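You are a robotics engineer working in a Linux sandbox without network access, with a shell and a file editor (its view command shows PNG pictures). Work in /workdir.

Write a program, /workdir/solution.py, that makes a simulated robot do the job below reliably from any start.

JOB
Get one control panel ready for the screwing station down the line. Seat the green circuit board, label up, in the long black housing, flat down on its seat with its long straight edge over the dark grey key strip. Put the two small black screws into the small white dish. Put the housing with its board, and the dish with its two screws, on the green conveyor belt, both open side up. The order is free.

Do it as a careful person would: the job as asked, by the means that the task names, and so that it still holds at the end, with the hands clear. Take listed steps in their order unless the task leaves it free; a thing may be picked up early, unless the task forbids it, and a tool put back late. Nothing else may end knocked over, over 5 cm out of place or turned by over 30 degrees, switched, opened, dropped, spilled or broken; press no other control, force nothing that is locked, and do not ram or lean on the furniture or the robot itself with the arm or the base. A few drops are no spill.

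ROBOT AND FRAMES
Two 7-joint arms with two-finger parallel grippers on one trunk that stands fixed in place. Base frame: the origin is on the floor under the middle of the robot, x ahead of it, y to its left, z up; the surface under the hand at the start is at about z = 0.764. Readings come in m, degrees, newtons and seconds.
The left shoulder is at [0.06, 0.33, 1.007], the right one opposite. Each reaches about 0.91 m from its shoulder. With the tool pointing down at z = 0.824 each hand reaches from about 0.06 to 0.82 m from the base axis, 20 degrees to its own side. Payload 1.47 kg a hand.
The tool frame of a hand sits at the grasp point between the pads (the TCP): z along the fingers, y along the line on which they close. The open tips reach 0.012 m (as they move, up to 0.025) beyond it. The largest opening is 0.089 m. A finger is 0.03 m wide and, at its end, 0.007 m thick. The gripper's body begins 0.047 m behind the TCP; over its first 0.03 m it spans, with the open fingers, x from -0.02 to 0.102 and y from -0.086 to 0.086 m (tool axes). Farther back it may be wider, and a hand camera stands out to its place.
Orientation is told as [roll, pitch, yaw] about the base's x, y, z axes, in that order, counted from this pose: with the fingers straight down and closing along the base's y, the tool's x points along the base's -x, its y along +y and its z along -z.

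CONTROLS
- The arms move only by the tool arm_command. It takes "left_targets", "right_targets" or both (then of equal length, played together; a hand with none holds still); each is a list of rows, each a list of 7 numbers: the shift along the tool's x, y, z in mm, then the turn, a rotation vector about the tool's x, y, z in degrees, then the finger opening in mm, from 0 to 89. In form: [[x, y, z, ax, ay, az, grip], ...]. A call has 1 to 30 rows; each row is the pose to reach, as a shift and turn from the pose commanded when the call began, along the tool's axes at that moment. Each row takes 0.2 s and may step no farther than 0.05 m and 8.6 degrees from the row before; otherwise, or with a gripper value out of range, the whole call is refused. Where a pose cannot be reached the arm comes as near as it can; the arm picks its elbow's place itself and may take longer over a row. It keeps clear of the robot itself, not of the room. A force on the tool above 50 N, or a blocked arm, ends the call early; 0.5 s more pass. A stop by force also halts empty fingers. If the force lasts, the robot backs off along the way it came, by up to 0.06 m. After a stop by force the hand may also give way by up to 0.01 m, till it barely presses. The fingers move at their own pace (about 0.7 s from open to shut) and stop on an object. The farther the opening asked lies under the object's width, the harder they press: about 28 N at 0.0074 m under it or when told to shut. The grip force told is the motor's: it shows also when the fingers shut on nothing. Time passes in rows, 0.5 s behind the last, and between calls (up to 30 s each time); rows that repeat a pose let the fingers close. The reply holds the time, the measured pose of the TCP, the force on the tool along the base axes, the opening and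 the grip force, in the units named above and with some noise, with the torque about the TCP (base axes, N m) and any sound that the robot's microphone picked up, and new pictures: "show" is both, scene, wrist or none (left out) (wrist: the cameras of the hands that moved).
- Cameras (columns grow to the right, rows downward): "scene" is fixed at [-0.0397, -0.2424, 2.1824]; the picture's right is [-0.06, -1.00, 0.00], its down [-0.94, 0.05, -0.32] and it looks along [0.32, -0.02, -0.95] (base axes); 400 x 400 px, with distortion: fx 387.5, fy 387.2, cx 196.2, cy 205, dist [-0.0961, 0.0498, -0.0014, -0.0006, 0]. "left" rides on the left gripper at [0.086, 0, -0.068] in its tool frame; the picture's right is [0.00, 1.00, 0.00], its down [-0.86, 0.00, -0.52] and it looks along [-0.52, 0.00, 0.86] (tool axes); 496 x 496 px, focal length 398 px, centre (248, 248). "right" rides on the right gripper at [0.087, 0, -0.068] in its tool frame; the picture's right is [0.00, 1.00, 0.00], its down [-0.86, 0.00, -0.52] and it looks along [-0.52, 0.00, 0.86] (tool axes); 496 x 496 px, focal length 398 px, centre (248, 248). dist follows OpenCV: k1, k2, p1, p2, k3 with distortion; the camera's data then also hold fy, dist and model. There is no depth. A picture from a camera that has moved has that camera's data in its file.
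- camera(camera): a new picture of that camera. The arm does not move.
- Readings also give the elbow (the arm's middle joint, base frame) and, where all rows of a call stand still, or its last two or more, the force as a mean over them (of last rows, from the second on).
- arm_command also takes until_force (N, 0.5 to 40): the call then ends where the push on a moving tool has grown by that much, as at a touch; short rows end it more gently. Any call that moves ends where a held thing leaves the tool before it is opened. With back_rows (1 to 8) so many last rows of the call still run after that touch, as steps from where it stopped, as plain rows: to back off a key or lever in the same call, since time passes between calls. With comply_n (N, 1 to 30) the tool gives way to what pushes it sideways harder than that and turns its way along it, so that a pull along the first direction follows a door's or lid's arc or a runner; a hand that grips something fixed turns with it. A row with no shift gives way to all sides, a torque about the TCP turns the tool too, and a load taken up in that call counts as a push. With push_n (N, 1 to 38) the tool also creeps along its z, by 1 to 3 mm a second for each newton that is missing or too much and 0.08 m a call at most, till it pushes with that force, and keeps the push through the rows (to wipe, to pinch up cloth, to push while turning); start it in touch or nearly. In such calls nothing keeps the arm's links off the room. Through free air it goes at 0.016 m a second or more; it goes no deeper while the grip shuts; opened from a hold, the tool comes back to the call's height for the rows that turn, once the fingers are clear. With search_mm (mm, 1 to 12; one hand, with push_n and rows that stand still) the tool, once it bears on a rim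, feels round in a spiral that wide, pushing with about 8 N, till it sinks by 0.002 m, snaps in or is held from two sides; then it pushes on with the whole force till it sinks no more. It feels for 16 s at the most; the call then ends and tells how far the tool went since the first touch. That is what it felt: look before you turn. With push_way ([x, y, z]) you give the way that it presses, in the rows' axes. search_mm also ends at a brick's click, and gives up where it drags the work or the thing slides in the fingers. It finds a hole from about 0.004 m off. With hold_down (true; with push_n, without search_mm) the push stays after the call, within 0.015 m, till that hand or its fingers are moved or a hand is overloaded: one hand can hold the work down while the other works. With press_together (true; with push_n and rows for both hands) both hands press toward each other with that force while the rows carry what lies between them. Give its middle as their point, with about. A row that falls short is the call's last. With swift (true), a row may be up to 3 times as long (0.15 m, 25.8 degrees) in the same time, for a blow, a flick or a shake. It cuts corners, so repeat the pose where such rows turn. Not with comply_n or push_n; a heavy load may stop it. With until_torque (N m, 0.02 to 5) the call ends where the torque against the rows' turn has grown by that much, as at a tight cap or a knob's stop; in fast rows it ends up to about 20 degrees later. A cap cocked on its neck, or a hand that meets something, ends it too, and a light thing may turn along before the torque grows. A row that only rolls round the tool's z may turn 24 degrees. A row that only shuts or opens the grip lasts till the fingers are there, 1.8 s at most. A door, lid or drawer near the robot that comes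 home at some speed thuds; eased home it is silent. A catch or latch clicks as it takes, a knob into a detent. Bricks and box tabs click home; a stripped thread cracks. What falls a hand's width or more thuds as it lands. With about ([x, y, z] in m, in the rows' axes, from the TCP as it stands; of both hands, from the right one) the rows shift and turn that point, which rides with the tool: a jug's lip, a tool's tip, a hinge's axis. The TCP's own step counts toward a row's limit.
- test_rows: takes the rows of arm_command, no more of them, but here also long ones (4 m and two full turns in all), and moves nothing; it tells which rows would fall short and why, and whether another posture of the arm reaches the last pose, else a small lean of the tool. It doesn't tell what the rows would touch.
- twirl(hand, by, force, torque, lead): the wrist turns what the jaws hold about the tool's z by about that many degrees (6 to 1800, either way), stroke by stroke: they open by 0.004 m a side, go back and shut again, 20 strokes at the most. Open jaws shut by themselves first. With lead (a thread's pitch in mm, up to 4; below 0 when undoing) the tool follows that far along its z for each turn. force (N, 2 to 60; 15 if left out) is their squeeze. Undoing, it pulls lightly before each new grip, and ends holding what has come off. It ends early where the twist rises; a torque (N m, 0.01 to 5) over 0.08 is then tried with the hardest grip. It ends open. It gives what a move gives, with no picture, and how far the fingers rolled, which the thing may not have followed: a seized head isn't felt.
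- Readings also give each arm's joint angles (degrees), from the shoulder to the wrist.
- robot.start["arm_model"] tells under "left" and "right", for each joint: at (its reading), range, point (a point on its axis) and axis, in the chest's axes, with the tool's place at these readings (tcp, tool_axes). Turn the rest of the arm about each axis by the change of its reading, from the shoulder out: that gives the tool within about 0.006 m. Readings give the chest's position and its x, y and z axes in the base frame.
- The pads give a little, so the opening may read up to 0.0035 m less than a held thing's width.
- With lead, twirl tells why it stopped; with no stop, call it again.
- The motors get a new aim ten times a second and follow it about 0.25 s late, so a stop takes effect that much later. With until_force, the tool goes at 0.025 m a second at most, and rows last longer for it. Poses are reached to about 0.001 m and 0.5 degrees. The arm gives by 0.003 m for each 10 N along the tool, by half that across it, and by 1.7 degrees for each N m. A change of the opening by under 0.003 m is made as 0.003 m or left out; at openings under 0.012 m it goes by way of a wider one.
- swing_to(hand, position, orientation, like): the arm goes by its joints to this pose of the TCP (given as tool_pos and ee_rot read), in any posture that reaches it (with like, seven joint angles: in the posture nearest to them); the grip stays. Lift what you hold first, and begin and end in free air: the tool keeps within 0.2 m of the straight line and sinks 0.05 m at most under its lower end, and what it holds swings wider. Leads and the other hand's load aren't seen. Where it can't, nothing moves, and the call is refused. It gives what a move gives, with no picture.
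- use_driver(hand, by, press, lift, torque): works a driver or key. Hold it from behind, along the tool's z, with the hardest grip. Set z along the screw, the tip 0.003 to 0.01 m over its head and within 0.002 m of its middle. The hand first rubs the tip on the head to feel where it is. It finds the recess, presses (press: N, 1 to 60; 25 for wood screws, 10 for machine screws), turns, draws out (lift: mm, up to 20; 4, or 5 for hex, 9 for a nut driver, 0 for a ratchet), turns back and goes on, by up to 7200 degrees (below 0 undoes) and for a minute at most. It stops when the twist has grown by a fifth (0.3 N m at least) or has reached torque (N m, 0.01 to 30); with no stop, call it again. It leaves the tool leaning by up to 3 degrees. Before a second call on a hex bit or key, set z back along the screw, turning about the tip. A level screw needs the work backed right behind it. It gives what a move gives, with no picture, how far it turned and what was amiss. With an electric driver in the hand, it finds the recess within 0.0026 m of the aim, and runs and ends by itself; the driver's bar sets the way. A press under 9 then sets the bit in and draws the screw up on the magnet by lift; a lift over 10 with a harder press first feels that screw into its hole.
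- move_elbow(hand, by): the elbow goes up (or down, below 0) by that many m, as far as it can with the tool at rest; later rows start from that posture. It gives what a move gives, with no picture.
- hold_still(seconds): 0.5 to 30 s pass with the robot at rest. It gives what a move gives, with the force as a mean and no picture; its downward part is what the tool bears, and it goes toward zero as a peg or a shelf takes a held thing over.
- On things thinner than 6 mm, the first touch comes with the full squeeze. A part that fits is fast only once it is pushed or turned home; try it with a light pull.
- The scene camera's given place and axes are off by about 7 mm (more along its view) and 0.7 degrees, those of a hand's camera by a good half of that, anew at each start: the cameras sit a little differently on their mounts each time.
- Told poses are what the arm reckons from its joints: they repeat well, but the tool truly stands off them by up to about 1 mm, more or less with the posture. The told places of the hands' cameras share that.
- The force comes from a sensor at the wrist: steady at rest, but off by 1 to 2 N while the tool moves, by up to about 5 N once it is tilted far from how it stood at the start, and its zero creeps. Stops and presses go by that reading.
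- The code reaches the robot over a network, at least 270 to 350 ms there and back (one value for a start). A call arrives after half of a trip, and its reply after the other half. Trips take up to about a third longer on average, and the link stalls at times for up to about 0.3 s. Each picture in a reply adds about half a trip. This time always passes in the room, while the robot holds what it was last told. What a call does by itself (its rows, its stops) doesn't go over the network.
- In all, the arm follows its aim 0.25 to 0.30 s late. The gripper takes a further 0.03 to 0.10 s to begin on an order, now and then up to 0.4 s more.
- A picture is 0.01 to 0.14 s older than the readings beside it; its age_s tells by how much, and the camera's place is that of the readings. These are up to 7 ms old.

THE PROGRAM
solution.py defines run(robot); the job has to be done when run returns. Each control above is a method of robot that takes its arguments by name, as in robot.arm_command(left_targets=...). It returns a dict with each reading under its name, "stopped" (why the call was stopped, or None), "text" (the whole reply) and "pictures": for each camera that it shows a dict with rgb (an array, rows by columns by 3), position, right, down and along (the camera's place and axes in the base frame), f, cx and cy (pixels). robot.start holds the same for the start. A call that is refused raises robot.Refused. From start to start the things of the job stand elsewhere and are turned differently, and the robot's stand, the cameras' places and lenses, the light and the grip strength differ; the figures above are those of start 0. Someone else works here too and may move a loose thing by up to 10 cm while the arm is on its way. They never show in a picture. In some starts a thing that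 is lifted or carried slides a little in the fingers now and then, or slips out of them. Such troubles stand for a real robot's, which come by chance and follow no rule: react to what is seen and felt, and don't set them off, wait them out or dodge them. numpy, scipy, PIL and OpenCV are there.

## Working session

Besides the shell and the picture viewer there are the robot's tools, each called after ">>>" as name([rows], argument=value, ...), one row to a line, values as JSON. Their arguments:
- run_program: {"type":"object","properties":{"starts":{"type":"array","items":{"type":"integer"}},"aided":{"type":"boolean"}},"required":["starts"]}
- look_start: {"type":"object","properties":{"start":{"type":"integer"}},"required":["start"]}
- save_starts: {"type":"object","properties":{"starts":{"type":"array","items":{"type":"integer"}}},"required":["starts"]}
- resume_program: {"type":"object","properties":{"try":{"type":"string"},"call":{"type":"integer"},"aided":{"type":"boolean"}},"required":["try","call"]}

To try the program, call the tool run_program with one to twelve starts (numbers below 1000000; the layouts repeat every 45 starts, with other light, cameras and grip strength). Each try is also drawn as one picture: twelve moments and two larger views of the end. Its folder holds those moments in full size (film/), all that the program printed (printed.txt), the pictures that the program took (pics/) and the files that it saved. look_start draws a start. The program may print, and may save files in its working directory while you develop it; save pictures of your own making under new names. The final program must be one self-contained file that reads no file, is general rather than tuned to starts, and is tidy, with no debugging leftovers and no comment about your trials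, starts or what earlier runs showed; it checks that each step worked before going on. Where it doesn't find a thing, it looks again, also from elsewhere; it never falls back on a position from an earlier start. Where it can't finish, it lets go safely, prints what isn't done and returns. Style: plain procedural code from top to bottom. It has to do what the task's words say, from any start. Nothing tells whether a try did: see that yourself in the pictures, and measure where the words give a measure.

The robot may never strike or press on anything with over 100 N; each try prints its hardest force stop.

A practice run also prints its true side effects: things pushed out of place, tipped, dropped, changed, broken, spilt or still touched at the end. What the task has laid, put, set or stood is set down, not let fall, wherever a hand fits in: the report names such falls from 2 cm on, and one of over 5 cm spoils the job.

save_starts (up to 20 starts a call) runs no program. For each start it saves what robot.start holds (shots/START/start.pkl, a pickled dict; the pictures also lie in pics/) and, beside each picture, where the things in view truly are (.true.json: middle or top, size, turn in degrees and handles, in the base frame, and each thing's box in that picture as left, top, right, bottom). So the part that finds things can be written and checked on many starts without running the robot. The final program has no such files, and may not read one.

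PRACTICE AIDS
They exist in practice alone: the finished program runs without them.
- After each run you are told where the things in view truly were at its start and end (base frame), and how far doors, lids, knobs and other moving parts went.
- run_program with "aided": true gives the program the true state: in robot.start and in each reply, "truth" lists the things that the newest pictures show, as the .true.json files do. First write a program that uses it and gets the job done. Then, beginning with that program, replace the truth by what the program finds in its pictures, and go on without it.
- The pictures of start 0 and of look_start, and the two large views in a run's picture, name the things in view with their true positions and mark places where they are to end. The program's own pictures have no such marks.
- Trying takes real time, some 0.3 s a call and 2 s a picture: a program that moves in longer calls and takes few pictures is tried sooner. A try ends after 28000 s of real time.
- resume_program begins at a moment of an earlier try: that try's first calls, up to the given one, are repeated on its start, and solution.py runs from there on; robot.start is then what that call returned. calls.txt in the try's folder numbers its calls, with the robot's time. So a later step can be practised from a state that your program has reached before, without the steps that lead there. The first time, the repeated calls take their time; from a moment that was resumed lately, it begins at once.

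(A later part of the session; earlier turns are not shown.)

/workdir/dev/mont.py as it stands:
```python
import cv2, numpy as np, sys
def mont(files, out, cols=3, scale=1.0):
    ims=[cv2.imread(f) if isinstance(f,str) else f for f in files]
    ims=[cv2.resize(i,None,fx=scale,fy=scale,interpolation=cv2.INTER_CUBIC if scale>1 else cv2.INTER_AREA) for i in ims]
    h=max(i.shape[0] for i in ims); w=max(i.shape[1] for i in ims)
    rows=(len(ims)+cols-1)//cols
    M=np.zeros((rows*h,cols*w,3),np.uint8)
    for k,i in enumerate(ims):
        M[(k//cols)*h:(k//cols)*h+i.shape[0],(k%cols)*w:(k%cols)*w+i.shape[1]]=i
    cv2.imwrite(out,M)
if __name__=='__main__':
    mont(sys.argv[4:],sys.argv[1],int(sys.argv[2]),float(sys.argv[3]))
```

```bash
cd /workdir && cat src/f_steps.py; cat dev/dbg.py; cat dev/lv.py
```

```text
# ---------------------------------------------------------------- looking the work over

def survey(attempt):
    """Looks over the belt and the mat, from other places at each attempt."""
    shift_x, shift_y = [(0, 0), (0.04, -0.06), (-0.04, 0.05)][attempt % 3]
    views = []
    for x, y in ((0.55, -0.11), (0.55, 0.11), (0.55, -0.33), (0.40, -0.70)):
        place = frame(x + shift_x, y + shift_y, MAT_Z)
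        views.append(look_at("right", place, 0.38, turn=-bearing("right", place)))
    middle, half = frame(0.50, -0.31, MAT_Z), (330, 650)
    if "mat" not in cell:
        cell["belt_edge"], cell["mat"] = find_belt_edge(views[-1]), find_mat(views, middle, half)
    board = spot_board(views, middle, half, 2)
    housing = None if board is None else spot_housing(views, board, (150, 150), 2)
    if housing is None or gap(housing, board) > 0.02:
        housing = spot_housing(views, middle, half, 2)
    scene = {"views": views, "board": board, "housing": housing, "seated": False}
    if housing is not None:
        inspect_panel(scene)
    scene["dish"] = spot_dish(views)
    scene["screws"] = loose_screws(views, scene)
    return scene


def calibrate(views, near, measure, marks, agree_needed):
    """Fits the way in which a camera sits on its mount to views of a part that lies flat."""
    hand = views[0]["hand"]
    seen = [(view, measure([view], near)) for view in views]
    seen = [(view, pose) for view, pose in seen if pose is not None]
    if len(seen) < 2:
        raise Setback(f"the {hand} camera has too few clear views")
    # Each view shows the part off its true place by the camera's shift on its mount.
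    terms = np.vstack([np.c_[-view["camera"][:3, :3], np.eye(3, 2)] for view, _ in seen])
    places = np.concatenate([pose[:3, 3] - (0, 0, ground(pose)) for _, pose in seen])
    *shift, x, y = np.linalg.lstsq(terms, places, rcond=None)[0]
    cell["mount"][hand] = frame(*shift)
    pose = frame(x, y, ground(seen[0][1]), heading(seen[0][1]))
    _, agree = fit_part(views, pose, marks, (5, 5, 0.3, 0.05, 0.05, 2), (5, 3, 2), (5, 5, 8, 0.4, 0.4, 0.4))
    if agree < agree_needed:
        del cell["mount"][hand]
        raise Setback(f"the views of the {hand} camera do not agree")


def inspect_panel(scene):
    """Measures the housing closely, and the board if it lies in or on it."""
    views = look_around("right", raised(scene["housing"], 0.015))
    if "right" not in cell["mount"]:
        calibrate(views, scene["housing"], measure_housing, HOUSING_MARKS, 25)
    housing = measure_housing(views, scene["housing"])
    if housing is None:
        raise Setback("the housing does not show clearly")
    board = measure_board(views, housing @ frame(*(MM * SEAT_AT)))
    scene.update(housing=housing, seated=is_seated(board, housing))
    if board is not None:
        scene["board"] = board


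def inspect_dish(scene):
    """Measures the dish closely and counts its screws; returns the view."""
    for _ in range(3):
        view = look_at("right", scene["dish"], 0.27)
        dish = spot_dish([view], scene["dish"], 170)
        if dish is None:
            break
        moved, scene["dish"] = gap(dish, scene["dish"]), dish
        if moved < 0.03:
            scene["in_dish"] = screws_in(dish, view)
            return view
    raise Setback("the dish does not show clearly")


def finger_room(room_at, grasp, opening):
    """How much room (mm) the open fingers have at a grasp."""
    x, y = grid(15, 5, 2.5)
    return min(room_at(spread(grasp, x, side * (y + opening / 2 + 5))).min() for side in (-1, 1))


# ---------------------------------------------------------------- the panel

def pick_board(hand, board):
    """Lifts the board by its connector; returns its pose in the hand."""
    for _ in range(3):
        fly(hand, board @ frame(*(MM * CONNECTOR_GRIP)) @ frame(z=0.07), 22)
        seen = measure_board([look(hand)], board)
        if seen is None:
            raise Setback("the board is not where it was")
        off, board = step_between(board, seen), seen
        if np.linalg.norm(off[:3]) < 15 and np.linalg.norm(off[3:]) < 15:
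            break
    if lean(board) < 2 and board[2, 3] < ground(board) + 0.004:
        board = upright(board, ground(board))
    grasp = board @ frame(*(MM * CONNECTOR_GRIP))
    move(hand, grasp @ frame(z=0.025))
    move(hand, grasp @ frame(z=0.012))
    if lower(hand, grasp, 0.003) > 3.5:
        raise Setback("the fingers did not get down beside the connector")
    move(hand, hand_pose(hand) @ frame(z=0.001))
    take(hand, 0, 4.5, 10, "board")
    held = np.linalg.inv(hand_pose(hand)) @ board
    carry(hand, raised(upright(board, ground(board)), CARRY + max(board[2, 3] - ground(board) - 0.03, 0))
          @ np.linalg.inv(held))
    return board_in_hand(hand, look(hand), held)


def board_in_hand(hand, view, held):
    here = hand_pose(hand)
    board, agree = fit_part([view], here @ held, BOARD_MARKS, (5, 2, 5, 4, 8, 3), (6, 3, 1.5))
    if agree < 20:
        board = measure_board([view], here @ held)
    if board is None:
        raise Setback("the board does not show in the fingers")
    return np.linalg.inv(here) @ board


def bring_board_nearer(scene):
    """The left hand lays the board on a free part of the mat that the right one reaches."""
    board = scene["board"]
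    room_at = room_map(scene["views"], frame(*cell["mat"].mean(axis=0)), (200, 440), scene["dish"],
                       lambda points: board_edge(*local(board, points)) < 10)
    x, y = grid(28, 72, 4)
    low, high = cell["mat"]
    best, spot = 8.0, None
    for at_x in np.arange(low[0] + 0.09, high[0] - 0.05, 0.015):
        for at_y in np.arange(low[1] + 0.09, high[1] - 0.09, 0.015):
            for turn in range(-90, 91, 30):
                place = frame(at_x, at_y, MAT_Z, heading(board) + turn)
                grasp = place @ frame(*(MM * CONNECTOR_GRIP))
                if all(radius(hand, grasp) < REACH - 0.04 and abs(wrist_turn(hand, grasp)) < 155 for hand in SHOULDER):
                    worth = min(room_at(spread(place, x, y)).min(), 35) - 10 * gap(place, board) - abs(turn) / 60
                    if worth > best:
                        best, spot = worth, place
    if spot is None:
        raise Setback("there is no free place for the board")
    park("right")
    if "left" not in cell["mount"]:
        calibrate(look_around("left", board), board, measure_board, BOARD_MARKS, 100)
    goal = spot @ np.linalg.inv(pick_board("left", board))
    carry("left", raised(goal, CARRY))
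    lower("left", goal, 0.01)
    release("left")
    park("left")
    scene["board"] = spot


def seat_board(scene):
    if scene["board"] is None:
        raise Setback("the board is not in sight")
    if radius("right", scene["board"] @ frame(*(MM * CONNECTOR_GRIP))) > REACH:
        bring_board_nearer(scene)
    held, housing = pick_board("right", scene["board"]), scene["housing"]
    for nudge_x, nudge_y in ((0, 0), (-0.8, 0.6), (-0.8, -0.6), (0, 1.2)):
        seat = frame(*(MM * (SEAT_AT + (nudge_x, nudge_y, 0))))
        # Held a little to the side, the board leaves the key strip in sight.
        carry("right", housing @ seat @ frame(-0.012, 0, 0.029) @ np.linalg.inv(held))
        view = look("right")
        held = board_in_hand("right", view, held)
        housing, agree = fit_part([without_green(view)], housing, HOUSING_MARKS, (3, 3, 0.5, 0.1, 0.1, 1), (4, 2))
        if agree < 6:
            raise Setback("the housing is not where it was")
        goal = housing @ seat @ np.linalg.inv(held)
        for height in (0.026, 0.021, 0.016):
            move("right", raised(goal, height))
        lower("right", goal, 0.004)
        held = board_in_hand("right", look("right"), held)
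        if is_seated(hand_pose("right") @ held, housing):
            release("right")
            inspect_panel(scene)
            if not scene["seated"]:
                raise Setback("the board does not lie flat on its seat")
            return
        move("right", raised(hand_pose("right"), 0.026), stride=10)
    raise Setback("the board does not go down on its seat")


def set_on_belt(part, place):
    """Carries the held part past the front of the screwdriver and sets it down on the belt."""
    held = np.linalg.inv(part) @ hand_pose("right")
    lane, z = cell["mat"][0, 0] + 0.05, MAT_Z + CARRY
    carry("right", raised(upright(part, z), max(part[2, 3] - MAT_Z - 0.01, 0)) @ held)
    if not on_belt(part):
        carry("right", frame(lane, max(part[1, 3], cell["belt_edge"] + 0.22), z, heading(place)) @ held)
        carry("right", frame(lane, place[1, 3], z, heading(place)) @ held)
    carry("right", upright(place, z) @ held)
    if lower("right", place @ held, 0.012) > 20:
        raise Setback("something is in the way on the belt")
    release("right")


def place_on_belt(part, grasp, places, other):
    """The first of the places (x, depth into the belt) that keeps clear of the other part."""
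    turn = min((0, 180), key=lambda yaw: abs(wrap(yaw + heading(grasp) - heading(part) + 20)) + abs(wrap(yaw - heading(part))))
    poses = [frame(x, cell["belt_edge"] - depth, BELT_Z, turn) for x, depth in places]
    if other is None or not on_belt(other):
        return poses[0]
    return max(poses, key=lambda pose: min(abs(pose[0, 3] - other[0, 3]), 0.13))


def ship_housing(scene):
    housing = scene["housing"]
    view = look_at("right", housing, 0.27)
    room_at = room_map([view], housing, (150, 150), scene["dish"],
                       lambda points: housing_edge(*local(housing, points)) < 4)
    grasp = max((housing @ frame(0, MM * along, 0.024, turn) for along in range(-24, 25, 8) for turn in (-90, 90)),
                key=lambda pose: min(finger_room(room_at, pose, 82), 5) - 100 * gap(pose, housing)
                - abs(wrist_turn("right", pose) - 20) / 100)
    fly("right", grasp @ frame(z=0.09), 82)
    seen = spot_housing([look("right")], housing, (150, 150), 1.5)
    if seen is None or abs(local(housing, seen[:3, 3])[0]) > 8 or abs(wrap(2 * (heading(seen) - heading(housing)))) > 10:
        raise Setback("the housing is not where it was")
    move("right", grasp @ frame(z=0.035))
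    height = lower("right", grasp, 0)
    if height > 13:
        raise Setback("the fingers did not get down beside the housing")
    if height > 2:
        move("right", hand_pose("right") @ frame(z=0.004))
    take("right", 50, 65, 74, "housing")
    place = place_on_belt(housing, grasp, [(0.30, 0.18), (0.44, 0.18), (0.18, 0.18)], scene["dish"])
    set_on_belt(housing, place)
    scene["housing"] = place


def do_panel(scene):
    if scene["housing"] is None:
        raise Setback("the housing is not in sight")
    if not scene["seated"]:
        seat_board(scene)
    if not on_belt(scene["housing"], housing_edge) or lean(scene["housing"]) > 3:
        ship_housing(scene)


# ---------------------------------------------------------------- the screws

def nearest_screw(view, near, dish, within):
    screws = [screw for screw, _ in spot_screws(view, near, within + 20)
              if gap(screw, near) < MM * within and not covers(dish, dish_edge, screw, 0)]
    return min(screws, key=lambda screw: gap(screw, near), default=None)


def pick_screw(screw, dish):
    view = look_at("right", screw, 0.27)
    seen = nearest_screw(view, screw, dish, 20)
    if seen is None:
        cell["no_screw"].append(screw)
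        raise Setback("a screw is not where it was")
    room_at = room_map([view], seen, (80, 80), dish, lambda points: np.hypot(*local(seen, points)) < 8)
    grasps = [(frame(MM * along, 0, MM * finger_length(18), 0), turn) for along in (0, -4, 4, -8, 8)
              for turn in range(0, 360, 10)]
    offset, turn = max(grasps, key=lambda grasp: (
        min(finger_room(room_at, seen @ frame(yaw=grasp[1]) @ grasp[0], 18), 10)
        - 200 * abs(grasp[0][0, 3]) - abs(wrap(2 * grasp[1])) / 50
        - max(abs(wrist_turn("right", seen @ frame(yaw=grasp[1]))) - 90, 0) / 10))
    grasp = seen @ frame(yaw=turn) @ offset
    fly("right", raised(grasp, 0.05), 18)
    again = nearest_screw(look("right"), seen, dish, 6)
    if again is None:
        raise Setback("a screw is not where it was")
    grasp[:2, 3] += again[:2, 3] - seen[:2, 3]
    move("right", raised(grasp, 0.03))
    if lower("right", grasp, 0.005) > 3:
        raise Setback("the fingers did not get down beside the screw")
    take("right", 0, 1.8, 12, "screw")
    carry("right", raised(grasp, CARRY))


def drop_pose(dish, inside):
    """Where the fingers go in the dish: along it, at the end away from the screws in it."""
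    end = max((dish @ frame(0, side * 0.015, DISH_FLOOR + MM * finger_length(12)) for side in (-1, 1)),
              key=lambda pose: min([gap(pose, screw) for screw in inside] + [1]))
    return min((end @ frame(yaw=turn) for turn in (-90, 90)), key=lambda pose: abs(wrist_turn("right", pose)))


def put_screw_in_dish(screw, scene):
    pick_screw(screw, scene["dish"])
    dish = scene["dish"]
    goal = drop_pose(dish, scene["in_dish"])
    # From a step back the camera sees the whole dish beyond the fingers.
    carry("right", goal @ frame(-0.025, 0, CARRY - DISH_FLOOR))
    seen = spot_dish([look("right")], dish, 100)
    if seen is None or gap(seen, dish) > 0.008 or abs(wrap(2 * (heading(seen) - heading(dish)))) > 16:
        raise Setback("the dish is not where it was")
    goal[:2, 3] += seen[:2, 3] - dish[:2, 3]
    carry("right", raised(goal, 0.025))
    if lower("right", goal, 0.004) > 8:
        raise Setback("the fingers did not get down into the dish")
    move("right", raised(hand_pose("right"), 0.0015))
    release("right", 13)
    count = len(scene["in_dish"])
    inspect_dish(scene)
    if len(scene["in_dish"]) <= count:
        raise Setback("the screw is not in the dish")


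def ship_dish(scene):
    view = inspect_dish(scene)
    dish = scene["dish"]
    room_at = room_map([view], dish, (100, 100), None, lambda points: dish_edge(*local(dish, points)) < 4)
    grasp = max((dish @ frame(0, MM * along, 0.0235, turn) for along in range(-15, 16, 5) for turn in (-90, 90)),
                key=lambda pose: min(finger_room(room_at, pose, 72), 8) - 200 * gap(pose, dish)
                - abs(wrist_turn("right", pose)) / 100)
    fly("right", raised(grasp, 0.06), 72)
    seen = spot_dish([look("right")], dish, 100)
    if seen is None or gap(seen, dish) > 0.006 or abs(wrap(2 * (heading(seen) - heading(dish)))) > 14:
        raise Setback("the dish is not where it was")
    grasp[:2, 3] += seen[:2, 3] - dish[:2, 3]
    move("right", raised(grasp, 0.025))
    height = lower("right", grasp, 0)
    if height > 7:
        raise Setback("the fingers did not get down beside the dish")
    if height > 2:
        move("right", raised(hand_pose("right"), 0.003))
    take("right", 45, 55, 64, "dish")
    place = place_on_belt(dish, grasp, [(0.44, 0.11), (0.30, 0.11), (0.54, 0.11), (0.18, 0.11)], scene["housing"])
    set_on_belt(dish, place)
    scene["dish"] = place


def do_screws(scene):
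    if scene["dish"] is None:
        raise Setback("the dish is not in sight")
    if "in_dish" not in scene:
        inspect_dish(scene)
    for screw in scene["screws"]:
        if len(scene["in_dish"]) < 2:
            put_screw_in_dish(screw, scene)
    if len(scene["in_dish"]) < 2:
        raise Setback("a screw is not in sight")
    if not on_belt(scene["dish"], dish_edge):
        ship_dish(scene)


# ---------------------------------------------------------------- the whole job

def still_to_do(scene):
    housing, dish = scene["housing"], scene["dish"]
    if dish is not None:
        inspect_dish(scene)
        dish = scene["dish"]
    checks = {"the board is not seated in the housing": scene["seated"],
              "the housing is not on the belt":
                  housing is not None and on_belt(housing, housing_edge) and lean(housing) <= 3,
              "the two screws are not in the dish": len(scene.get("in_dish", [])) >= 2,
              "the dish is not on the belt": dish is not None and on_belt(dish, dish_edge)}
    return [words for words, done in checks.items() if not done]


def attempt(step, *arguments):
    """Runs a step; after a setback the hands are emptied. Returns its result or None."""
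    try:
        return step(*arguments)
    except (Setback, cell["robot"].Refused) as trouble:
        print("Setback:", trouble)
    for hand in list(cell["held"]):
        try:
            put_back(hand)
        except (Setback, cell["robot"].Refused) as trouble:
            print("While letting go:", trouble)
    return None


def run(robot):
    cell.clear()
    cell.update(robot=robot, reply=robot.start, opening={"left": 89, "right": 89}, held={},
                white={}, mount={}, no_screw=[])
    undone = ["nothing could be made out"]
    attempt(park, "right")
    for number in range(ROUNDS + 1):
        attempt(park, "left")
        scene = attempt(survey, number)
        left = None if scene is None else attempt(still_to_do, scene)
        if left is None:
            continue
        undone = left
        if not undone or number == ROUNDS:
            break
        attempt(do_panel, scene)
        attempt(park, "left")
        attempt(do_screws, scene)
    attempt(park, "right")
    print("Not done: " + "; ".join(undone) if undone else "The panel and its screws are on the belt.")


# ======== development wrapper ========
import pickle, time, traceback
np.set_printoptions(precision=2, suppress=True, linewidth=200)
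LOG=[]; TXT=[]
def say(*a): TXT.append('%6.1f '%cell['reply'].get('time',0)+' '.join(str(x) for x in a))
def short(v):
    if isinstance(v,np.ndarray) and v.shape==(4,4): return '<%.1f %.1f %.1f h%.1f l%.1f>'%(*(v[:3,3]*1000),heading(v),lean(v))
    if isinstance(v,dict): return '{view}' if 'camera' in v else '{..}'
    if isinstance(v,(list,tuple)): return '['+' '.join(short(x) for x in v[:6])+']' if len(v)<9 else '[..]'
    if isinstance(v,(float,np.floating)): return '%.3g'%v
    if callable(v): return getattr(v,'__name__','f')
    return str(v)
def traced(name,args=True,res=True):
    f=globals()[name]
    def g(*a,**k):
        if not res: say('>>',name,*([short(x) for x in a] if args else []))
        try: r=f(*a,**k)
        except Exception as e:
            say('!!',name,repr(e)[:300]); raise
        if res: say('  ',name,*([short(x) for x in a] if args else []),'->',short(r))
        return r
    g.__name__=name; globals()[name]=g
for n in ('fit_part','sweep','spot_screws','screws_in','loose_screws','find_belt_edge','find_mat'): traced(n,False)
traced('lower')
for n in ('survey','pick_board','bring_board_nearer','seat_board','ship_housing','pick_screw','put_screw_in_dish','ship_dish','put_back','inspect_panel','inspect_dish','carry','release','take'): traced(n,True,False)
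_seated=is_seated
def is_seated(b,h):
    r=_seated(b,h)
    if b is not None: say('   SEAT',step_between(h,b),r)
    return r
_mv=make_view
def make_view(hand,picture,G,w):
    LOG.append(dict(hand=hand,pic=picture,G=G,w=w,truth=cell['reply'].get('truth'),mount=dict(cell['mount']),t=cell['reply']['time']))
    say('   PIC',len(LOG)-1,hand,short(G),'w%.1f'%w,np.round(cell['reply'][hand+'_joint angles']).astype(int))
    return _mv(hand,picture,G,w)
_cmd=command
def command(hand,poses,**o):
    r=_cmd(hand,poses,**o)
    if r and 'until_force' not in o: say('   STOP',r)
    elif r: say('   touch',str(r)[:60],np.array(cell['reply'][hand+'_wrist_force']))
    if 'sound' in cell['reply'] and cell['reply']['sound']: say('   SOUND',cell['reply']['sound'])
    return r
_grip=grip
def grip(hand,o):
    _grip(hand,o); say('   grip',hand,o,'%.1f'%width(hand),cell['reply'][hand+'_finger_force'])
_run=run
def run(robot):
    try: _run(robot)
    except Exception: print(traceback.format_exc()[-900:])
    print('t',cell['reply'].get('time'),'pics',len(LOG))
    open('trace.txt','w').write('\n'.join(TXT)+'\n')
    pickle.dump(dict(log=LOG,white=cell['white'],mount=cell['mount'],mat=cell.get('mat'),belt_edge=cell.get('belt_edge')),open('log.pkl','wb'))
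import sys,pickle,glob,time; sys.path.insert(0,'dev')
from mont import mont
exec(open('dev/clean.py').read())
np.set_printoptions(precision=2,suppress=True,linewidth=170)
def load(run):
    D=pickle.load(open(run+'/log.pkl','rb')); cell.clear(); cell.update(white=D['white'],mount=D['mount'],mat=D['mat'],belt_edge=D['belt_edge'],no_screw=[]); return D['log']
def mv(L,i):
    e=L[i]; v=make_view(e['hand'],e['pic'],e['G'],e['w']); v['rgb']=e['pic']['rgb']; v['G']=e['G']; return v
def tr(L,i,name):
    return [t for t in (L[i]['truth'] or []) if t['name']==name and 'centre' in t]
def sh(v): return None if v is None else '<%.1f %.1f %.1f h%.1f l%.1f>'%(*(v[:3,3]*1000),heading(v),lean(v))
def show(L,idx,out='view/a.png',cols=4,sc=.8):
    ims=[]
    for i in idx:
        im=L[i]['pic']['rgb'][...,::-1].copy(); cv2.putText(im,str(i),(5,22),0,.8,(0,255,255),2); ims.append(im)
    mont(ims,out,cols,sc)
if __name__=='__main__' and len(sys.argv)>2 and sys.argv[0].endswith('lv.py'):
    show(load(sys.argv[1]),eval(sys.argv[2]),sys.argv[5] if len(sys.argv)>5 else 'view/a.png',int(sys.argv[3]),float(sys.argv[4]))
```

View /workdir/start0/pics/000_scene.png

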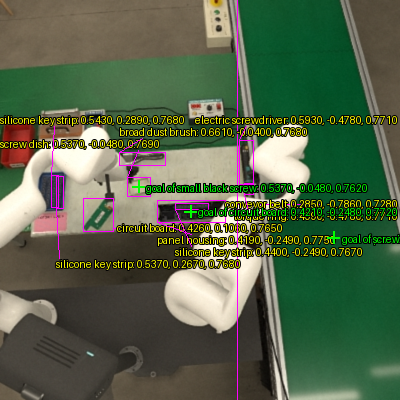

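```bash
cd /workdir && ls runs | tail -20; cat runs/009_start9/trace.txt | cut -c1-200 | head -230; python dev/tab2.py | head -50
```

```text
004_start0
005_start0
006_start0
007_start1
007_start13
007_start16
007_start2
007_start22
007_start23
007_start26
007_start3
007_start38
007_start39
007_start44
007_start9
008_start0
009_start2
009_start23
009_start3
009_start9
   6.1 >> survey 0
   9.3    PIC 0 right <511.7 -110.1 1037.4 h-0.0 l31.0> w88.9 [ 21 -14   9 130 -21  38  44]
  14.0    PIC 1 right <511.4 110.5 1037.0 h-0.2 l30.9> w88.9 [ 67  16 -18  95 -24  52  62]
  17.8    PIC 2 right <511.3 -330.1 1037.8 h0.1 l31.2> w88.9 [-14 -27  13 142  12  33  -9]
  22.8    PIC 3 right <361.2 -699.9 1037.1 h0.2 l31.3> w88.9 [-34 -13 -25 126  27  53 -73]
  22.8    find_belt_edge -> -0.529
  22.8    find_mat -> [[ 0.41 -0.46]
 [ 0.74  0.25]]
  22.8    sweep -> [0.884 <596.0 166.0 764.1 h64.0 l0.0>]
  22.8    sweep -> [0.244 <535.1 269.2 786.0 h94.0 l0.0>]
  22.8    sweep -> [0.709 <462.0 -248.0 786.0 h0.0 l0.0>]
  22.8 >> inspect_panel {..}
  28.3    PIC 4 right <454.6 -249.4 927.1 h11.4 l19.0> w88.9 [ 41 -25 -31 151 -23  33  17]
  31.8    PIC 5 right <468.1 -261.1 926.3 h-63.4 l11.0> w88.9 [ 16 -10  -2 135 -14  53  86]
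  37.4    PIC 6 right <462.4 -233.6 926.5 h86.4 l11.0> w88.9 [  5  -9   3 135  14  53 -86]
  37.4    sweep -> [0.635 <463.5 -248.0 786.0 h0.0 l0.0>]
  37.4    fit_part -> [<463.4 -247.5 767.5 h0.1 l0.4> 17]
  37.4    fit_part -> [<470.3 -248.6 770.4 h177.7 l2.1> 3]
  37.4    fit_part -> [<469.1 -249.9 760.2 h0.1 l0.0> 45]
  37.4    sweep -> [0.561 <470.6 -249.9 786.0 h0.1 l0.0>]
  37.4    fit_part -> [<469.1 -249.9 760.3 h0.2 l0.2> 45]
  37.4    fit_part -> [<475.9 -249.2 758.1 h179.9 l8.6> 6]
  37.4    sweep -> [0.193 <415.4 -372.7 776.3 h100.2 l0.0>]
  37.4    sweep -> [0.202 <637.9 -331.5 778.0 h78.0 l0.0>]
  37.4    sweep -> [0.133 <601.6 276.0 778.0 h87.0 l0.0>]
  37.4    sweep -> [0.417 <636.5 -330.7 778.0 h78.0 l0.0>]
  37.4    sweep -> [0.0933 <467.1 -589.4 782.0 h0.0 l0.0>]
  37.4    spot_screws -> [[<404.4 -14.4 760.0 h142.6 l0.0> 15.2] [<514.4 -102.8 760.0 h77.7 l0.0> 24.8] [<636.4 -134.9 760.0 h-177.0 l0.0> 23.2]]
  37.4    spot_screws -> [[<515.0 -103.4 760.0 h77.5 l0.0> 27.5]]
  37.4    spot_screws -> [[<489.2 -214.9 760.0 h168.5 l0.0> 57.2] [<635.9 -135.1 760.0 h178.8 l0.0> 28.5]]
  37.4    spot_screws -> []
  37.4    loose_screws -> [<514.4 -102.8 760.0 h77.7 l0.0> <636.4 -134.9 760.0 h-177.0 l0.0>]
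  37.4 >> inspect_dish {..}
  45.5    PIC 7 right <597.9 -330.3 927.0 h0.1 l31.2> w88.9 [ -4   1   4 137   0  11   0]
  45.5    sweep -> [0.397 <636.5 -330.7 778.0 h78.0 l0.0>]
  45.5    spot_screws -> []
  45.5    screws_in -> []
  45.5 >> seat_board {..}
  45.5 >> bring_board_nearer {..}
  52.6    PIC 8 left <559.4 177.4 907.4 h-17.2 l31.0> w88.9 [ 12   1   5 141   0   8   0]
  56.5    PIC 9 left <595.3 151.8 911.6 h-92.1 l11.2> w88.9 [ 12  19   4 103  12  56 -84]
  61.9    PIC 10 left <603.6 178.0 911.5 h58.0 l11.0> w88.9 [ 19  19   1 103 -13  56  84]
  61.9    sweep -> [0.762 <603.4 164.1 764.1 h64.0 l0.0>]
  61.9    fit_part -> [<603.6 164.4 755.6 h65.1 l0.4> 69]
  61.9    fit_part -> [<601.9 164.1 759.2 h65.0 l0.1> 205]
  61.9 >> pick_board left <601.9 164.1 759.2 h65.0 l0.1>
  64.8    grip left 22 21.7 0.1
  68.4    PIC 11 left <644.8 138.5 857.6 h65.0 l0.2> w21.7 [19 34 -1 88  1 58 83]
  68.4    sweep -> [0.847 <601.9 164.1 763.3 h65.0 l0.0>]
  68.4    fit_part -> [<601.5 164.6 758.8 h65.2 l0.7> 61]
  73.5    lower left <645.2 138.8 788.6 h65.2 l0.0> 0.003 -> -3
  74.5 >> take left 0 4.5 10 board
  76.0    grip left 0 0.0 22.9
  77.6    grip left 22 22.0 0.0
  77.6 !! take Setback('the fingers did not get hold of the board')
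  77.6 !! pick_board Setback('the fingers did not get hold of the board')
  77.6 !! bring_board_nearer Setback('the fingers did not get hold of the board')
  77.6 !! seat_board Setback('the fingers did not get hold of the board')
  81.2    grip left 89 88.9 0.0
  86.0 >> put_screw_in_dish <514.4 -102.8 760.0 h77.7 l0.0> {..}
  86.0 >> pick_screw <514.4 -102.8 760.0 h77.7 l0.0> <636.5 -330.7 760.0 h78.0 l0.0>
  89.3    PIC 12 right <480.1 -120.1 927.4 h26.6 l31.0> w88.9 [-13 -15  43 148  34  14 -25]
  89.3    spot_screws -> [[<514.0 -102.2 760.0 h77.5 l0.0> 26.5]]
  91.3    grip right 18 17.5 0.2
  95.6    PIC 13 right <513.8 -101.9 834.4 h67.4 l0.2> w17.5 [ 26  17   1 118   0  44 -40]
  95.6    spot_screws -> [[<513.6 -102.8 760.0 h76.1 l0.0> 37.8]]
 100.0    touch stopped in row 12 (right hand): the force on the tool change [-0.5 -0.2  0.4]
 100.0    lower right <513.6 -102.8 784.7 h67.5 l0.0> 0.005 -> 0.6
 100.0 >> take right 0 1.8 12 screw
 101.4    grip right 0 5.3 26.3
 101.4 >> carry right <513.6 -102.8 826.7 h67.5 l0.0>
 102.6 >> carry right <626.7 -328.6 826.7 h-12.0 l0.0>
 107.3    PIC 14 right <626.6 -328.1 825.5 h-12.1 l0.5> w5.3 [ 14  29 -16 104  11  49   5]
 107.3    sweep -> [0.241 <636.5 -330.7 778.0 h81.0 l0.0>]
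 107.3 >> carry right <651.2 -333.8 812.2 h-12.0 l0.0>
 111.3    touch stopped in row 9 (right hand): the force on the tool changed [-0.2 -0.1  0.8]
 113.1    touch stopped in row 5 (right hand): the force on the tool changed [-0.5 -0.1  0.4]
 113.1    lower right <651.2 -333.8 787.2 h-12.0 l0.0> 0.004 -> 2.1
 114.1 >> release right 13
 115.5    grip right 13 12.9 0.1
 117.2 >> inspect_dish {..}
 120.4    grip right 89 88.9 0.0
 123.4    PIC 15 right <598.0 -330.8 927.3 h-0.2 l31.1> w88.9 [  3   1  -3 137  -1  12   1]
 123.4    sweep -> [0.388 <636.5 -330.7 778.0 h78.0 l0.0>]
 123.4    spot_screws -> [[<653.7 -335.1 760.0 h176.9 l0.0> 29.8]]
 123.4    screws_in -> [<653.7 -335.1 760.0 h176.9 l0.0>]
 123.4 >> put_screw_in_dish <636.4 -134.9 760.0 h-177.0 l0.0> {..}
 123.4 >> pick_screw <636.4 -134.9 760.0 h-177.0 l0.0> <636.5 -330.7 760.0 h78.0 l0.0>
 126.7    PIC 16 right <600.0 -147.6 927.5 h18.7 l30.9> w88.9 [-20   8  38 129 -16  14  12]
 126.7    spot_screws -> [[<636.3 -135.2 760.0 h-177.7 l0.0> 22.5]]
 128.7    grip right 18 17.5 0.1
 133.1    PIC 17 right <636.2 -135.2 834.6 h2.4 l0.1> w17.5 [20 34 -1 91  1 54 16]
 133.1    spot_screws -> [[<635.8 -134.7 760.0 h-179.2 l0.0> 35.2]]
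 137.3    touch stopped in row 11 (right hand): the force on the tool change [-0.4 -0.4  0.6]
 137.3    lower right <635.8 -134.7 784.7 h2.3 l0.0> 0.005 -> 0.6
 137.3 >> take right 0 1.8 12 screw
 139.0    grip right 0 5.3 27.0
 139.0 >> carry right <635.8 -134.7 826.7 h2.3 l0.0>
 140.2 >> carry right <597.4 -322.4 826.7 h-12.0 l0.0>
 143.7    PIC 18 right <598.0 -322.0 827.5 h-12.0 l0.1> w5.3 [  8  23  -7 111   4  46  10]
 143.7    sweep -> [0.314 <636.5 -330.7 778.0 h81.0 l0.0>]
 143.7 >> carry right <621.8 -327.6 812.2 h-12.0 l0.0>
 147.8    touch stopped in row 9 (right hand): the force on the tool changed [-0.3 -0.2  0.4]
 149.5    touch stopped in row 4 (right hand): the force on the tool changed [-0.6 -0.3  0.6]
 149.5    lower right <621.8 -327.6 787.2 h-12.0 l0.0> 0.004 -> 2
 150.5 >> release right 13
 151.9    grip right 13 12.9 0.0
 153.6 >> inspect_dish {..}
 156.8    grip right 89 88.5 0.0
 159.8    PIC 19 right <598.0 -330.8 927.6 h-0.1 l31.1> w88.5 [  7   1  -7 137   0  12   0]
 159.8    sweep -> [0.396 <636.5 -331.7 778.0 h81.0 l0.0>]
 159.8    spot_screws -> [[<622.8 -330.0 760.0 h169.2 l0.0> 29.5] [<653.9 -335.2 760.0 h178.3 l0.0> 31.2]]
 159.8    screws_in -> [<622.8 -330.0 760.0 h169.2 l0.0> <653.9 -335.2 760.0 h178.3 l0.0>]
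 159.8 >> ship_dish {..}
 159.8 >> inspect_dish {..}
 162.3    PIC 20 right <597.8 -331.8 927.5 h-0.1 l31.1> w88.5 [  6   1  -7 137   1  12  -1]
 162.3    sweep -> [0.388 <637.5 -331.7 778.0 h81.0 l0.0>]
 162.3    spot_screws -> [[<623.2 -330.0 760.0 h168.1 l0.0> 29.2] [<654.3 -335.2 760.0 h176.6 l0.0> 29]]
 162.3    screws_in -> [<623.2 -330.0 760.0 h168.1 l0.0> <654.3 -335.2 760.0 h176.6 l0.0>]
 164.2    grip right 72 71.4 0.1
 168.6    PIC 21 right <637.4 -331.6 843.8 h-9.0 l0.1> w71.4 [  0  28  -1 100   0  52   9]
 168.6    sweep -> [0.364 <636.5 -330.7 778.0 h78.0 l0.0>]
 172.6    lower right <636.5 -330.7 783.5 h-9.0 l0.0> 0 -> -0.8
 172.6 >> take right 45 55 64 dish
 174.0    grip right 45 60.4 27.4
 174.0 >> carry right <636.7 -330.4 825.4 h-9.0 l0.2>
 175.3 >> carry right <464.2 -308.4 825.4 h-90.0 l0.2>
 178.9 >> carry right <464.2 -638.4 825.4 h-90.0 l0.2>
 182.6 >> carry right <441.2 -638.4 825.4 h-90.0 l0.2>
 187.1    touch stopped in row 13 (right hand): the force on the tool change [0.2 0.1 0.5]
 187.1    lower right <441.2 -638.4 787.4 h-90.0 l0.2> 0.012 -> 0.3
 187.1 >> release right
 188.5    grip right 72 71.8 0.0
 191.1 >> survey 1
 194.0    grip right 89 88.9 0.1
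 198.4    PIC 22 right <551.2 -169.4 1037.4 h-0.0 l31.1> w88.9 [ 27 -12  -6 129 -21  35  35]
 202.7    PIC 23 right <551.1 50.5 1037.5 h0.1 l31.1> w88.9 [ 52  12  -9 100 -26  48  58]
 206.6    PIC 24 right <551.7 -390.1 1037.5 h-0.2 l30.9> w88.9 [-34 -18  25 134  22  34 -24]
 209.9    PIC 25 right <401.5 -760.0 1037.2 h-0.0 l31.1> w88.9 [-65   2   4 111  33  56 -77]
 209.9    sweep -> [0.875 <546.0 158.0 764.1 h68.0 l0.0>]
 209.9    sweep -> [0.183 <538.1 245.3 786.0 h102.0 l0.0>]
 209.9    sweep -> [0.586 <474.0 -254.0 786.0 h0.0 l0.0>]
 209.9 >> inspect_panel {..}
 215.1    PIC 26 right <461.4 -256.0 926.6 h10.5 l21.3> w88.9 [-16 -24  28 153  22  29 -16]
 219.3    PIC 27 right <479.7 -266.5 926.8 h-64.7 l11.1> w88.9 [  5  -8   8 133 -12  52  85]
 224.8    PIC 28 right <475.4 -239.5 926.5 h85.4 l11.0> w88.9 [ 15  -7  -7 133  12  53 -85]
 224.8    sweep -> [0.584 <471.0 -251.0 786.0 h0.0 l0.0>]
 224.8    fit_part -> [<469.0 -249.8 760.4 h0.2 l0.1> 49]
 224.8    fit_part -> [<477.1 -248.3 761.7 h179.9 l6.7> 6]
 224.8    sweep -> [0.164 <399.0 -389.2 776.4 h112.2 l0.0>]
 224.8    sweep -> [0.143 <706.2 6.1 778.0 h0.0 l0.0>]
 224.8    sweep -> [0.177 <706.9 15.2 778.0 h0.0 l0.0>]
 224.8    sweep -> [0.146 <480.0 -337.1 778.0 h0.0 l0.0>]
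 224.8    sweep -> [0.404 <441.5 -641.6 782.0 h0.0 l0.0>]
 224.8    spot_screws -> []
 224.8    spot_screws -> [[<598.7 270.3 760.0 h176.0 l0.0> 57.8] [<621.5 269.8 760.0 h-172.1 l0.0> 61] [<645.1 269.4 760.0 h166.7 l0.0> 58.2]]
 224.8    spot_screws -> []
 224.8    spot_screws -> [[<417.3 -601.5 764.0 h-152.1 l0.0> 51.8] [<440.2 -658.1 764.0 h94.6 l0.0> 27.8] [<440.5 -626.6 764.0 h89.0 l0.0> 28.8]]
 224.8    loose_screws -> []
 224.8 >> inspect_dish {..}
 232.8    PIC 29 right <411.6 -617.2 931.1 h-39.2 l31.0> w88.9 [ -1 -19 -43 151 -39  16  28]
 232.8    sweep -> [0.437 <441.5 -640.6 782.0 h0.0 l0.0>]
 232.8    spot_screws -> [[<440.7 -658.1 764.0 h95.7 l0.0> 30] [<441.0 -626.8 764.0 h87.9 l0.0> 28.2]]
 232.8    screws_in -> [<440.7 -658.1 764.0 h95.7 l0.0> <441.0 -626.8 764.0 h87.9 l0.0>]
 232.8 >> seat_board {..}
 232.8 >> bring_board_nearer {..}
 239.5    PIC 30 left <509.4 170.6 906.9 h-19.6 l31.1> w88.9 [-21 -10  45 149  28   8 -21]
 242.9    PIC 31 left <544.7 143.8 911.9 h-94.4 l11.1> w88.9 [ 11  11   6 114  12  53 -84]
 248.3    PIC 32 left <553.7 169.5 912.3 h55.6 l11.0> w88.9 [ 29  11  -8 114 -12  53  84]
 248.3    sweep -> [0.736 <547.1 160.8 764.1 h68.0 l0.0>]
 248.3    fit_part -> [<547.2 160.6 759.3 h69.1 l0.4> 68]
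 248.3 >> pick_board left <547.2 160.6 759.3 h69.1 l0.4>
 250.8    grip left 22 22.0 0.1
 254.4    PIC 33 left <592.1 138.0 859.2 h69.2 l0.7> w22.0 [ 20  24   0 103   1  52  88]
 254.4    sweep -> [0.819 <547.2 160.6 763.4 h69.1 l0.0>]
 254.4    fit_part -> [<547.1 160.6 759.1 h69.3 l0.7> 61]
 259.5    touch stopped in row 7 (left hand): the force on the tool changed  [-0.1 -0.1  0.8]
 259.5    lower left <592.6 138.0 788.6 h69.3 l0.0> 0.003 -> 0.5
 260.5 >> take left 0 4.5 10 board
 262.2    grip left 0 6.8 28.2
 262.2 >> carry left <592.3 137.2 832.1 h69.2 l0.2>
 264.4    PIC 34 left <592.5 137.4 831.8 h69.2 l0.2> w6.8 [ 20  27  -1 104   1  49  89]
 264.4    fit_part -> [<547.0 161.2 800.7 h69.5 l0.8> 39]
 264.4 >> carry left <578.2 39.8 832.4 h67.7 l0.6>
 270.0    touch stopped in row 14 (left hand): the force on the tool changed [ 0.1 -0.3  0.6]
 270.0    lower left <578.2 39.8 790.4 h67.7 l0.6> 0.01 -> -0.00104
 270.0 >> release left
 271.4    grip left 22 22.0 0.1
 276.1    grip left 89 88.9 0.2
 281.1 >> pick_board right <533.0 65.0 760.0 h68.0 l0.0>
 283.0    grip right 22 21.7 0.1
 289.2    PIC 35 right <577.5 42.9 857.9 h68.1 l0.1> w21.7 [ 35  39   1  80  -1  61 -32]
 289.2    sweep -> [0.736 <534.1 59.7 764.1 h68.0 l0.0>]
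 289.2    fit_part -> [<533.8 61.1 760.5 h68.0 l0.2> 58]
 294.5    touch stopped in row 7 (right hand): the force on the tool changed [ 0.  -0.3  0.6]
 294.5    lower right <578.7 37.5 788.6 h68.0 l0.0> 0.003 -> 0.4
 295.5 >> take right 0 4.5 10 board
 296.9    grip right 0 6.8 28.3
 296.9 >> carry right <578.7 36.9 831.9 h67.6 l0.1>
 299.2    PIC 36 right <578.5 36.7 831.8 h67.6 l0.2> w6.8 [ 34  40   2  82  -2  58 -32]
 299.2    fit_part -> [<534.3 60.7 802.8 h68.0 l0.2> 34]
 299.2 >> carry right <453.1 -299.5 830.2 h-0.2 l0.4>
 304.4    PIC 37 right <454.3 -299.4 829.1 h-0.0 l0.3> w6.8 [ 20   0 -16 143   0  38   4]
 304.4    fit_part -> [<460.8 -249.9 800.2 h0.2 l0.4> 34]
 304.4    fit_part -> [<468.8 -249.6 760.3 h-0.0 l0.1> 8]
 310.4    touch stopped in row 8 (right hand): the force on the tool changed [ 0.1 -0.6  0.7]
 310.4    lower right <463.8 -298.6 801.4 h-0.3 l0.7> 0.004 -> 0.367
 311.4    PIC 38 right <464.0 -298.6 802.1 h-0.1 l0.8> w6.8 [ 20   6 -15 141   3  34   2]
 311.4    fit_part -> [<470.4 -249.2 773.2 h0.8 l0.2> 25]
 311.4    SEAT [ 1.53  0.38 12.91  0.23 -0.12  0.83] True
 311.4 >> release right
 313.2    grip right 22 22.0 0.1
 314.8 >> inspect_panel {..}
 318.1    grip right 89 88.9 0.1
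 321.0    PIC 39 right <458.5 -251.8 926.9 h11.1 l20.4> w88.9 [-16 -24  28 152  22  31 -16]
 325.2    PIC 40 right <475.1 -263.0 926.7 h-63.7 l10.9> w88.9 [ 12  -8   2 134 -13  53  85]
 330.7    PIC 41 right <470.0 -235.8 926.8 h85.9 l10.9> w88.9 [ 11  -8  -2 134  13  53 -85]
 330.7    sweep -> [0.468 <470.5 -249.8 786.0 h0.2 l0.0>]
 330.7    fit_part -> [<469.3 -249.9 760.3 h0.1 l0.2> 16]
 330.7    fit_part -> [<471.6 -251.2 760.8 h-179.6 l0.2> 1]
 330.7    sweep -> [0.878 <470.7 -249.5 776.3 h0.1 l0.0>]
 330.7    fit_part -> [<470.7 -249.4 771.8 h0.2 l1.0> 201]
 330.7    SEAT [ 1.43  0.46 11.56  0.01 -0.8   0.08] True
 330.7 >> ship_housing {..}
 335.7    PIC 42 right <462.1 -251.7 931.4 h11.2 l20.4> w88.9 [-16 -24  28 151  21  31 -15]
 337.3    grip right 82 82.1 0.0
 342.9    PIC 43 right <468.5 -250.0 873.8 h-90.1 l0.6> w82.1 [  8  -3   3 137   0  45 101]
 342.9    sweep -> [0.339 <470.8 -257.4 786.0 h0.1 l0.0>]
 347.6    lower right <469.2 -249.8 784.3 h-89.9 l0.2> 0 -> 0.0297
 347.6 >> take right 50 65 74 housing
 0 s(-0.025,0.199) t79 r0.44  | s(0.115,0.019) t79 r0.48  |  D: B:  conn r0.57 l0.48 tilt0
 1 s(0.118,-0.011) t79 r0.48 D36 |  D:H16 B:br25  conn r0.59 l0.64 tilt0
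 2 s(0.057,-0.097) t79 r0.37 H22 |  D:dr18 B:  conn r0.78 l0.59 tilt0
 3  D:H21 B:  conn r0.60 l0.52 tilt0
 4 s(0.058,-0.025) t80 r0.37 H23 | s(0.116,-0.058) t79 r0.43  |  D: B:H24  conn r0.54 l0.55 tilt0
 5 s(0.016,0.160) t79 r0.49 H28 |  D: B:br23  conn r0.63 l0.60 tilt0
 6 s(0.120,-0.120) t79 r0.54  | s(0.077,-0.011) t79 r0.49  |  D:br16 B:  conn r0.56 l0.53 tilt0
 7 s(0.065,0.123) t79 r0.47 H30 B29 |  D: B:H36  conn r0.47 l0.49 tilt0
 8  D: B:  conn r0.59 l0.55 tilt0
 9  D: B:  conn r0.75 l0.62 tilt0
10 s(0.092,-0.005) t79 r0.46  | s(0.196,0.147) t80 r0.60 br23 |  D:H19 dr22 B:  conn r0.51 l0.52 tilt0
11  D: B:br20  conn r0.73 l0.61 tilt0
12 s(0.056,-0.039) t79 r0.42 H21 | s(0.118,0.152) t79 r0.53  |  D:dr21 B:  conn r0.67 l0.43 tilt0
13  D:H15 B:  conn r0.53 l0.50 tilt0
14 s(0.112,-0.019) t80 r0.43  | s(-0.024,0.337) t79 r0.51  |  D: B:br29  conn r0.48 l0.51 tilt0
15 s(0.120,0.104) t79 r0.51  |  D: B:br21  conn r0.52 l0.57 tilt0
16  D: B:  conn r0.66 l0.56 tilt0
17 s(-0.036,0.160) t79 r0.42 H28 |  D: B:  conn r0.62 l0.59 tilt0
18  D:dr32 B:  conn r0.56 l0.48 tilt0
19  D: B:br27  conn r0.56 l0.57 tilt0
20 s(0.068,0.092) t79 r0.49 H33 |  D: B:  conn r0.49 l0.56 tilt0
21 s(0.159,-0.052) t79 r0.52 D29 |  D: B:  conn r0.64 l0.50 tilt0
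22 s(0.085,-0.053) t79 r0.44  | s(0.028,0.192) t146 r0.47  |  D: B:  conn r0.53 l0.64 tilt0
23 s(-0.015,-0.138) t80 r0.35 H6 | s(0.066,-0.118) t79 r0.43 H31 |  D: B:br17  conn r0.75 l0.63 tilt0
24  D:dr22 B:  conn r0.67 l0.57 tilt0
25 s(0.167,-0.007) t79 r0.53  |  D: B:H32  conn r0.56 l0.51 tilt0
26 s(0.206,0.033) t79 r0.58  | s(0.120,0.177) t179 r0.54  |  D: B:  conn r0.59 l0.51 tilt0
27 s(0.146,0.046) t79 r0.57  | s(0.164,0.122) t80 r0.61  |  D:H39 B:br14  conn r0.64 l0.54 tilt0
28 s(0.127,0.132) t79 r0.47  | s(0.192,0.225) t79 r0.56 br24 |  D: B:  conn r0.46 l0.54 tilt0
29 s(0.048,0.144) t79 r0.47 H18 D37 | s(0.145,-0.116) t79 r0.51  |  D:br33 B:  conn r0.65 l0.46 tilt0
30 s(0.092,0.106) t79 r0.53  |  D:dr33 B:  conn r0.59 l0.49 tilt0
31 s(0.141,0.103) t79 r0.53  | s(0.164,0.128) t79 r0.56  |  D: B:  conn r0.46 l0.48 tilt0
32 s(0.177,0.087) t79 r0.60  |  D: B:  conn r0.55 l0.64 tilt0
33  D: B:  conn r0.62 l0.47 tilt0
34 s(0.154,0.190) t79 r0.58  |  D: B:  conn r0.53 l0.44 tilt0
35 s(0.019,0.242) t79 r0.51  |  D: B:  conn r0.71 l0.61 tilt0
36 s(0.085,0.029) t79 r0.40  | s(0.120,0.040) t79 r0.43  |  D: B:  conn r0.54 l0.45 tilt0
37 s(0.076,-0.073) t79 r0.39  | s(0.103,0.111) t79 r0.45  |  D: B:  conn r0.72 l0.52 tilt0
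38 s(0.258,-0.027) t180 r0.62 D38 | s(0.061,0.074) t79 r0.45 H26 |  D:br24 B:H17  conn r0.46 l0.55 tilt0
39 s(0.200,0.256) t79 r0.58 br15 | s(0.128,0.205) t79 r0.50  |  D: B:  conn r0.61 l0.45 tilt0
40  D:dr21 B:  conn r0.60 l0.45 tilt0
41 s(0.207,-0.161) t79 r0.52  | s(0.204,-0.126) t79 r0.51 D38 |  D: B:H21  conn r0.47 l0.43 tilt0
42 s(0.146,-0.011) t79 r0.56  |  D: B:  conn r0.56 l0.50 tilt0
43 s(0.048,0.252) t79 r0.57  | s(0.029,0.172) t79 r0.51 H40 |  D:br21 B:  conn r0.61 l0.51 tilt0
44 s(0.106,0.108) t79 r0.60  | s(-0.023,0.172) t79 r0.50 H40 |  D:H16 B:  conn r0.81 l0.64 tilt0
```

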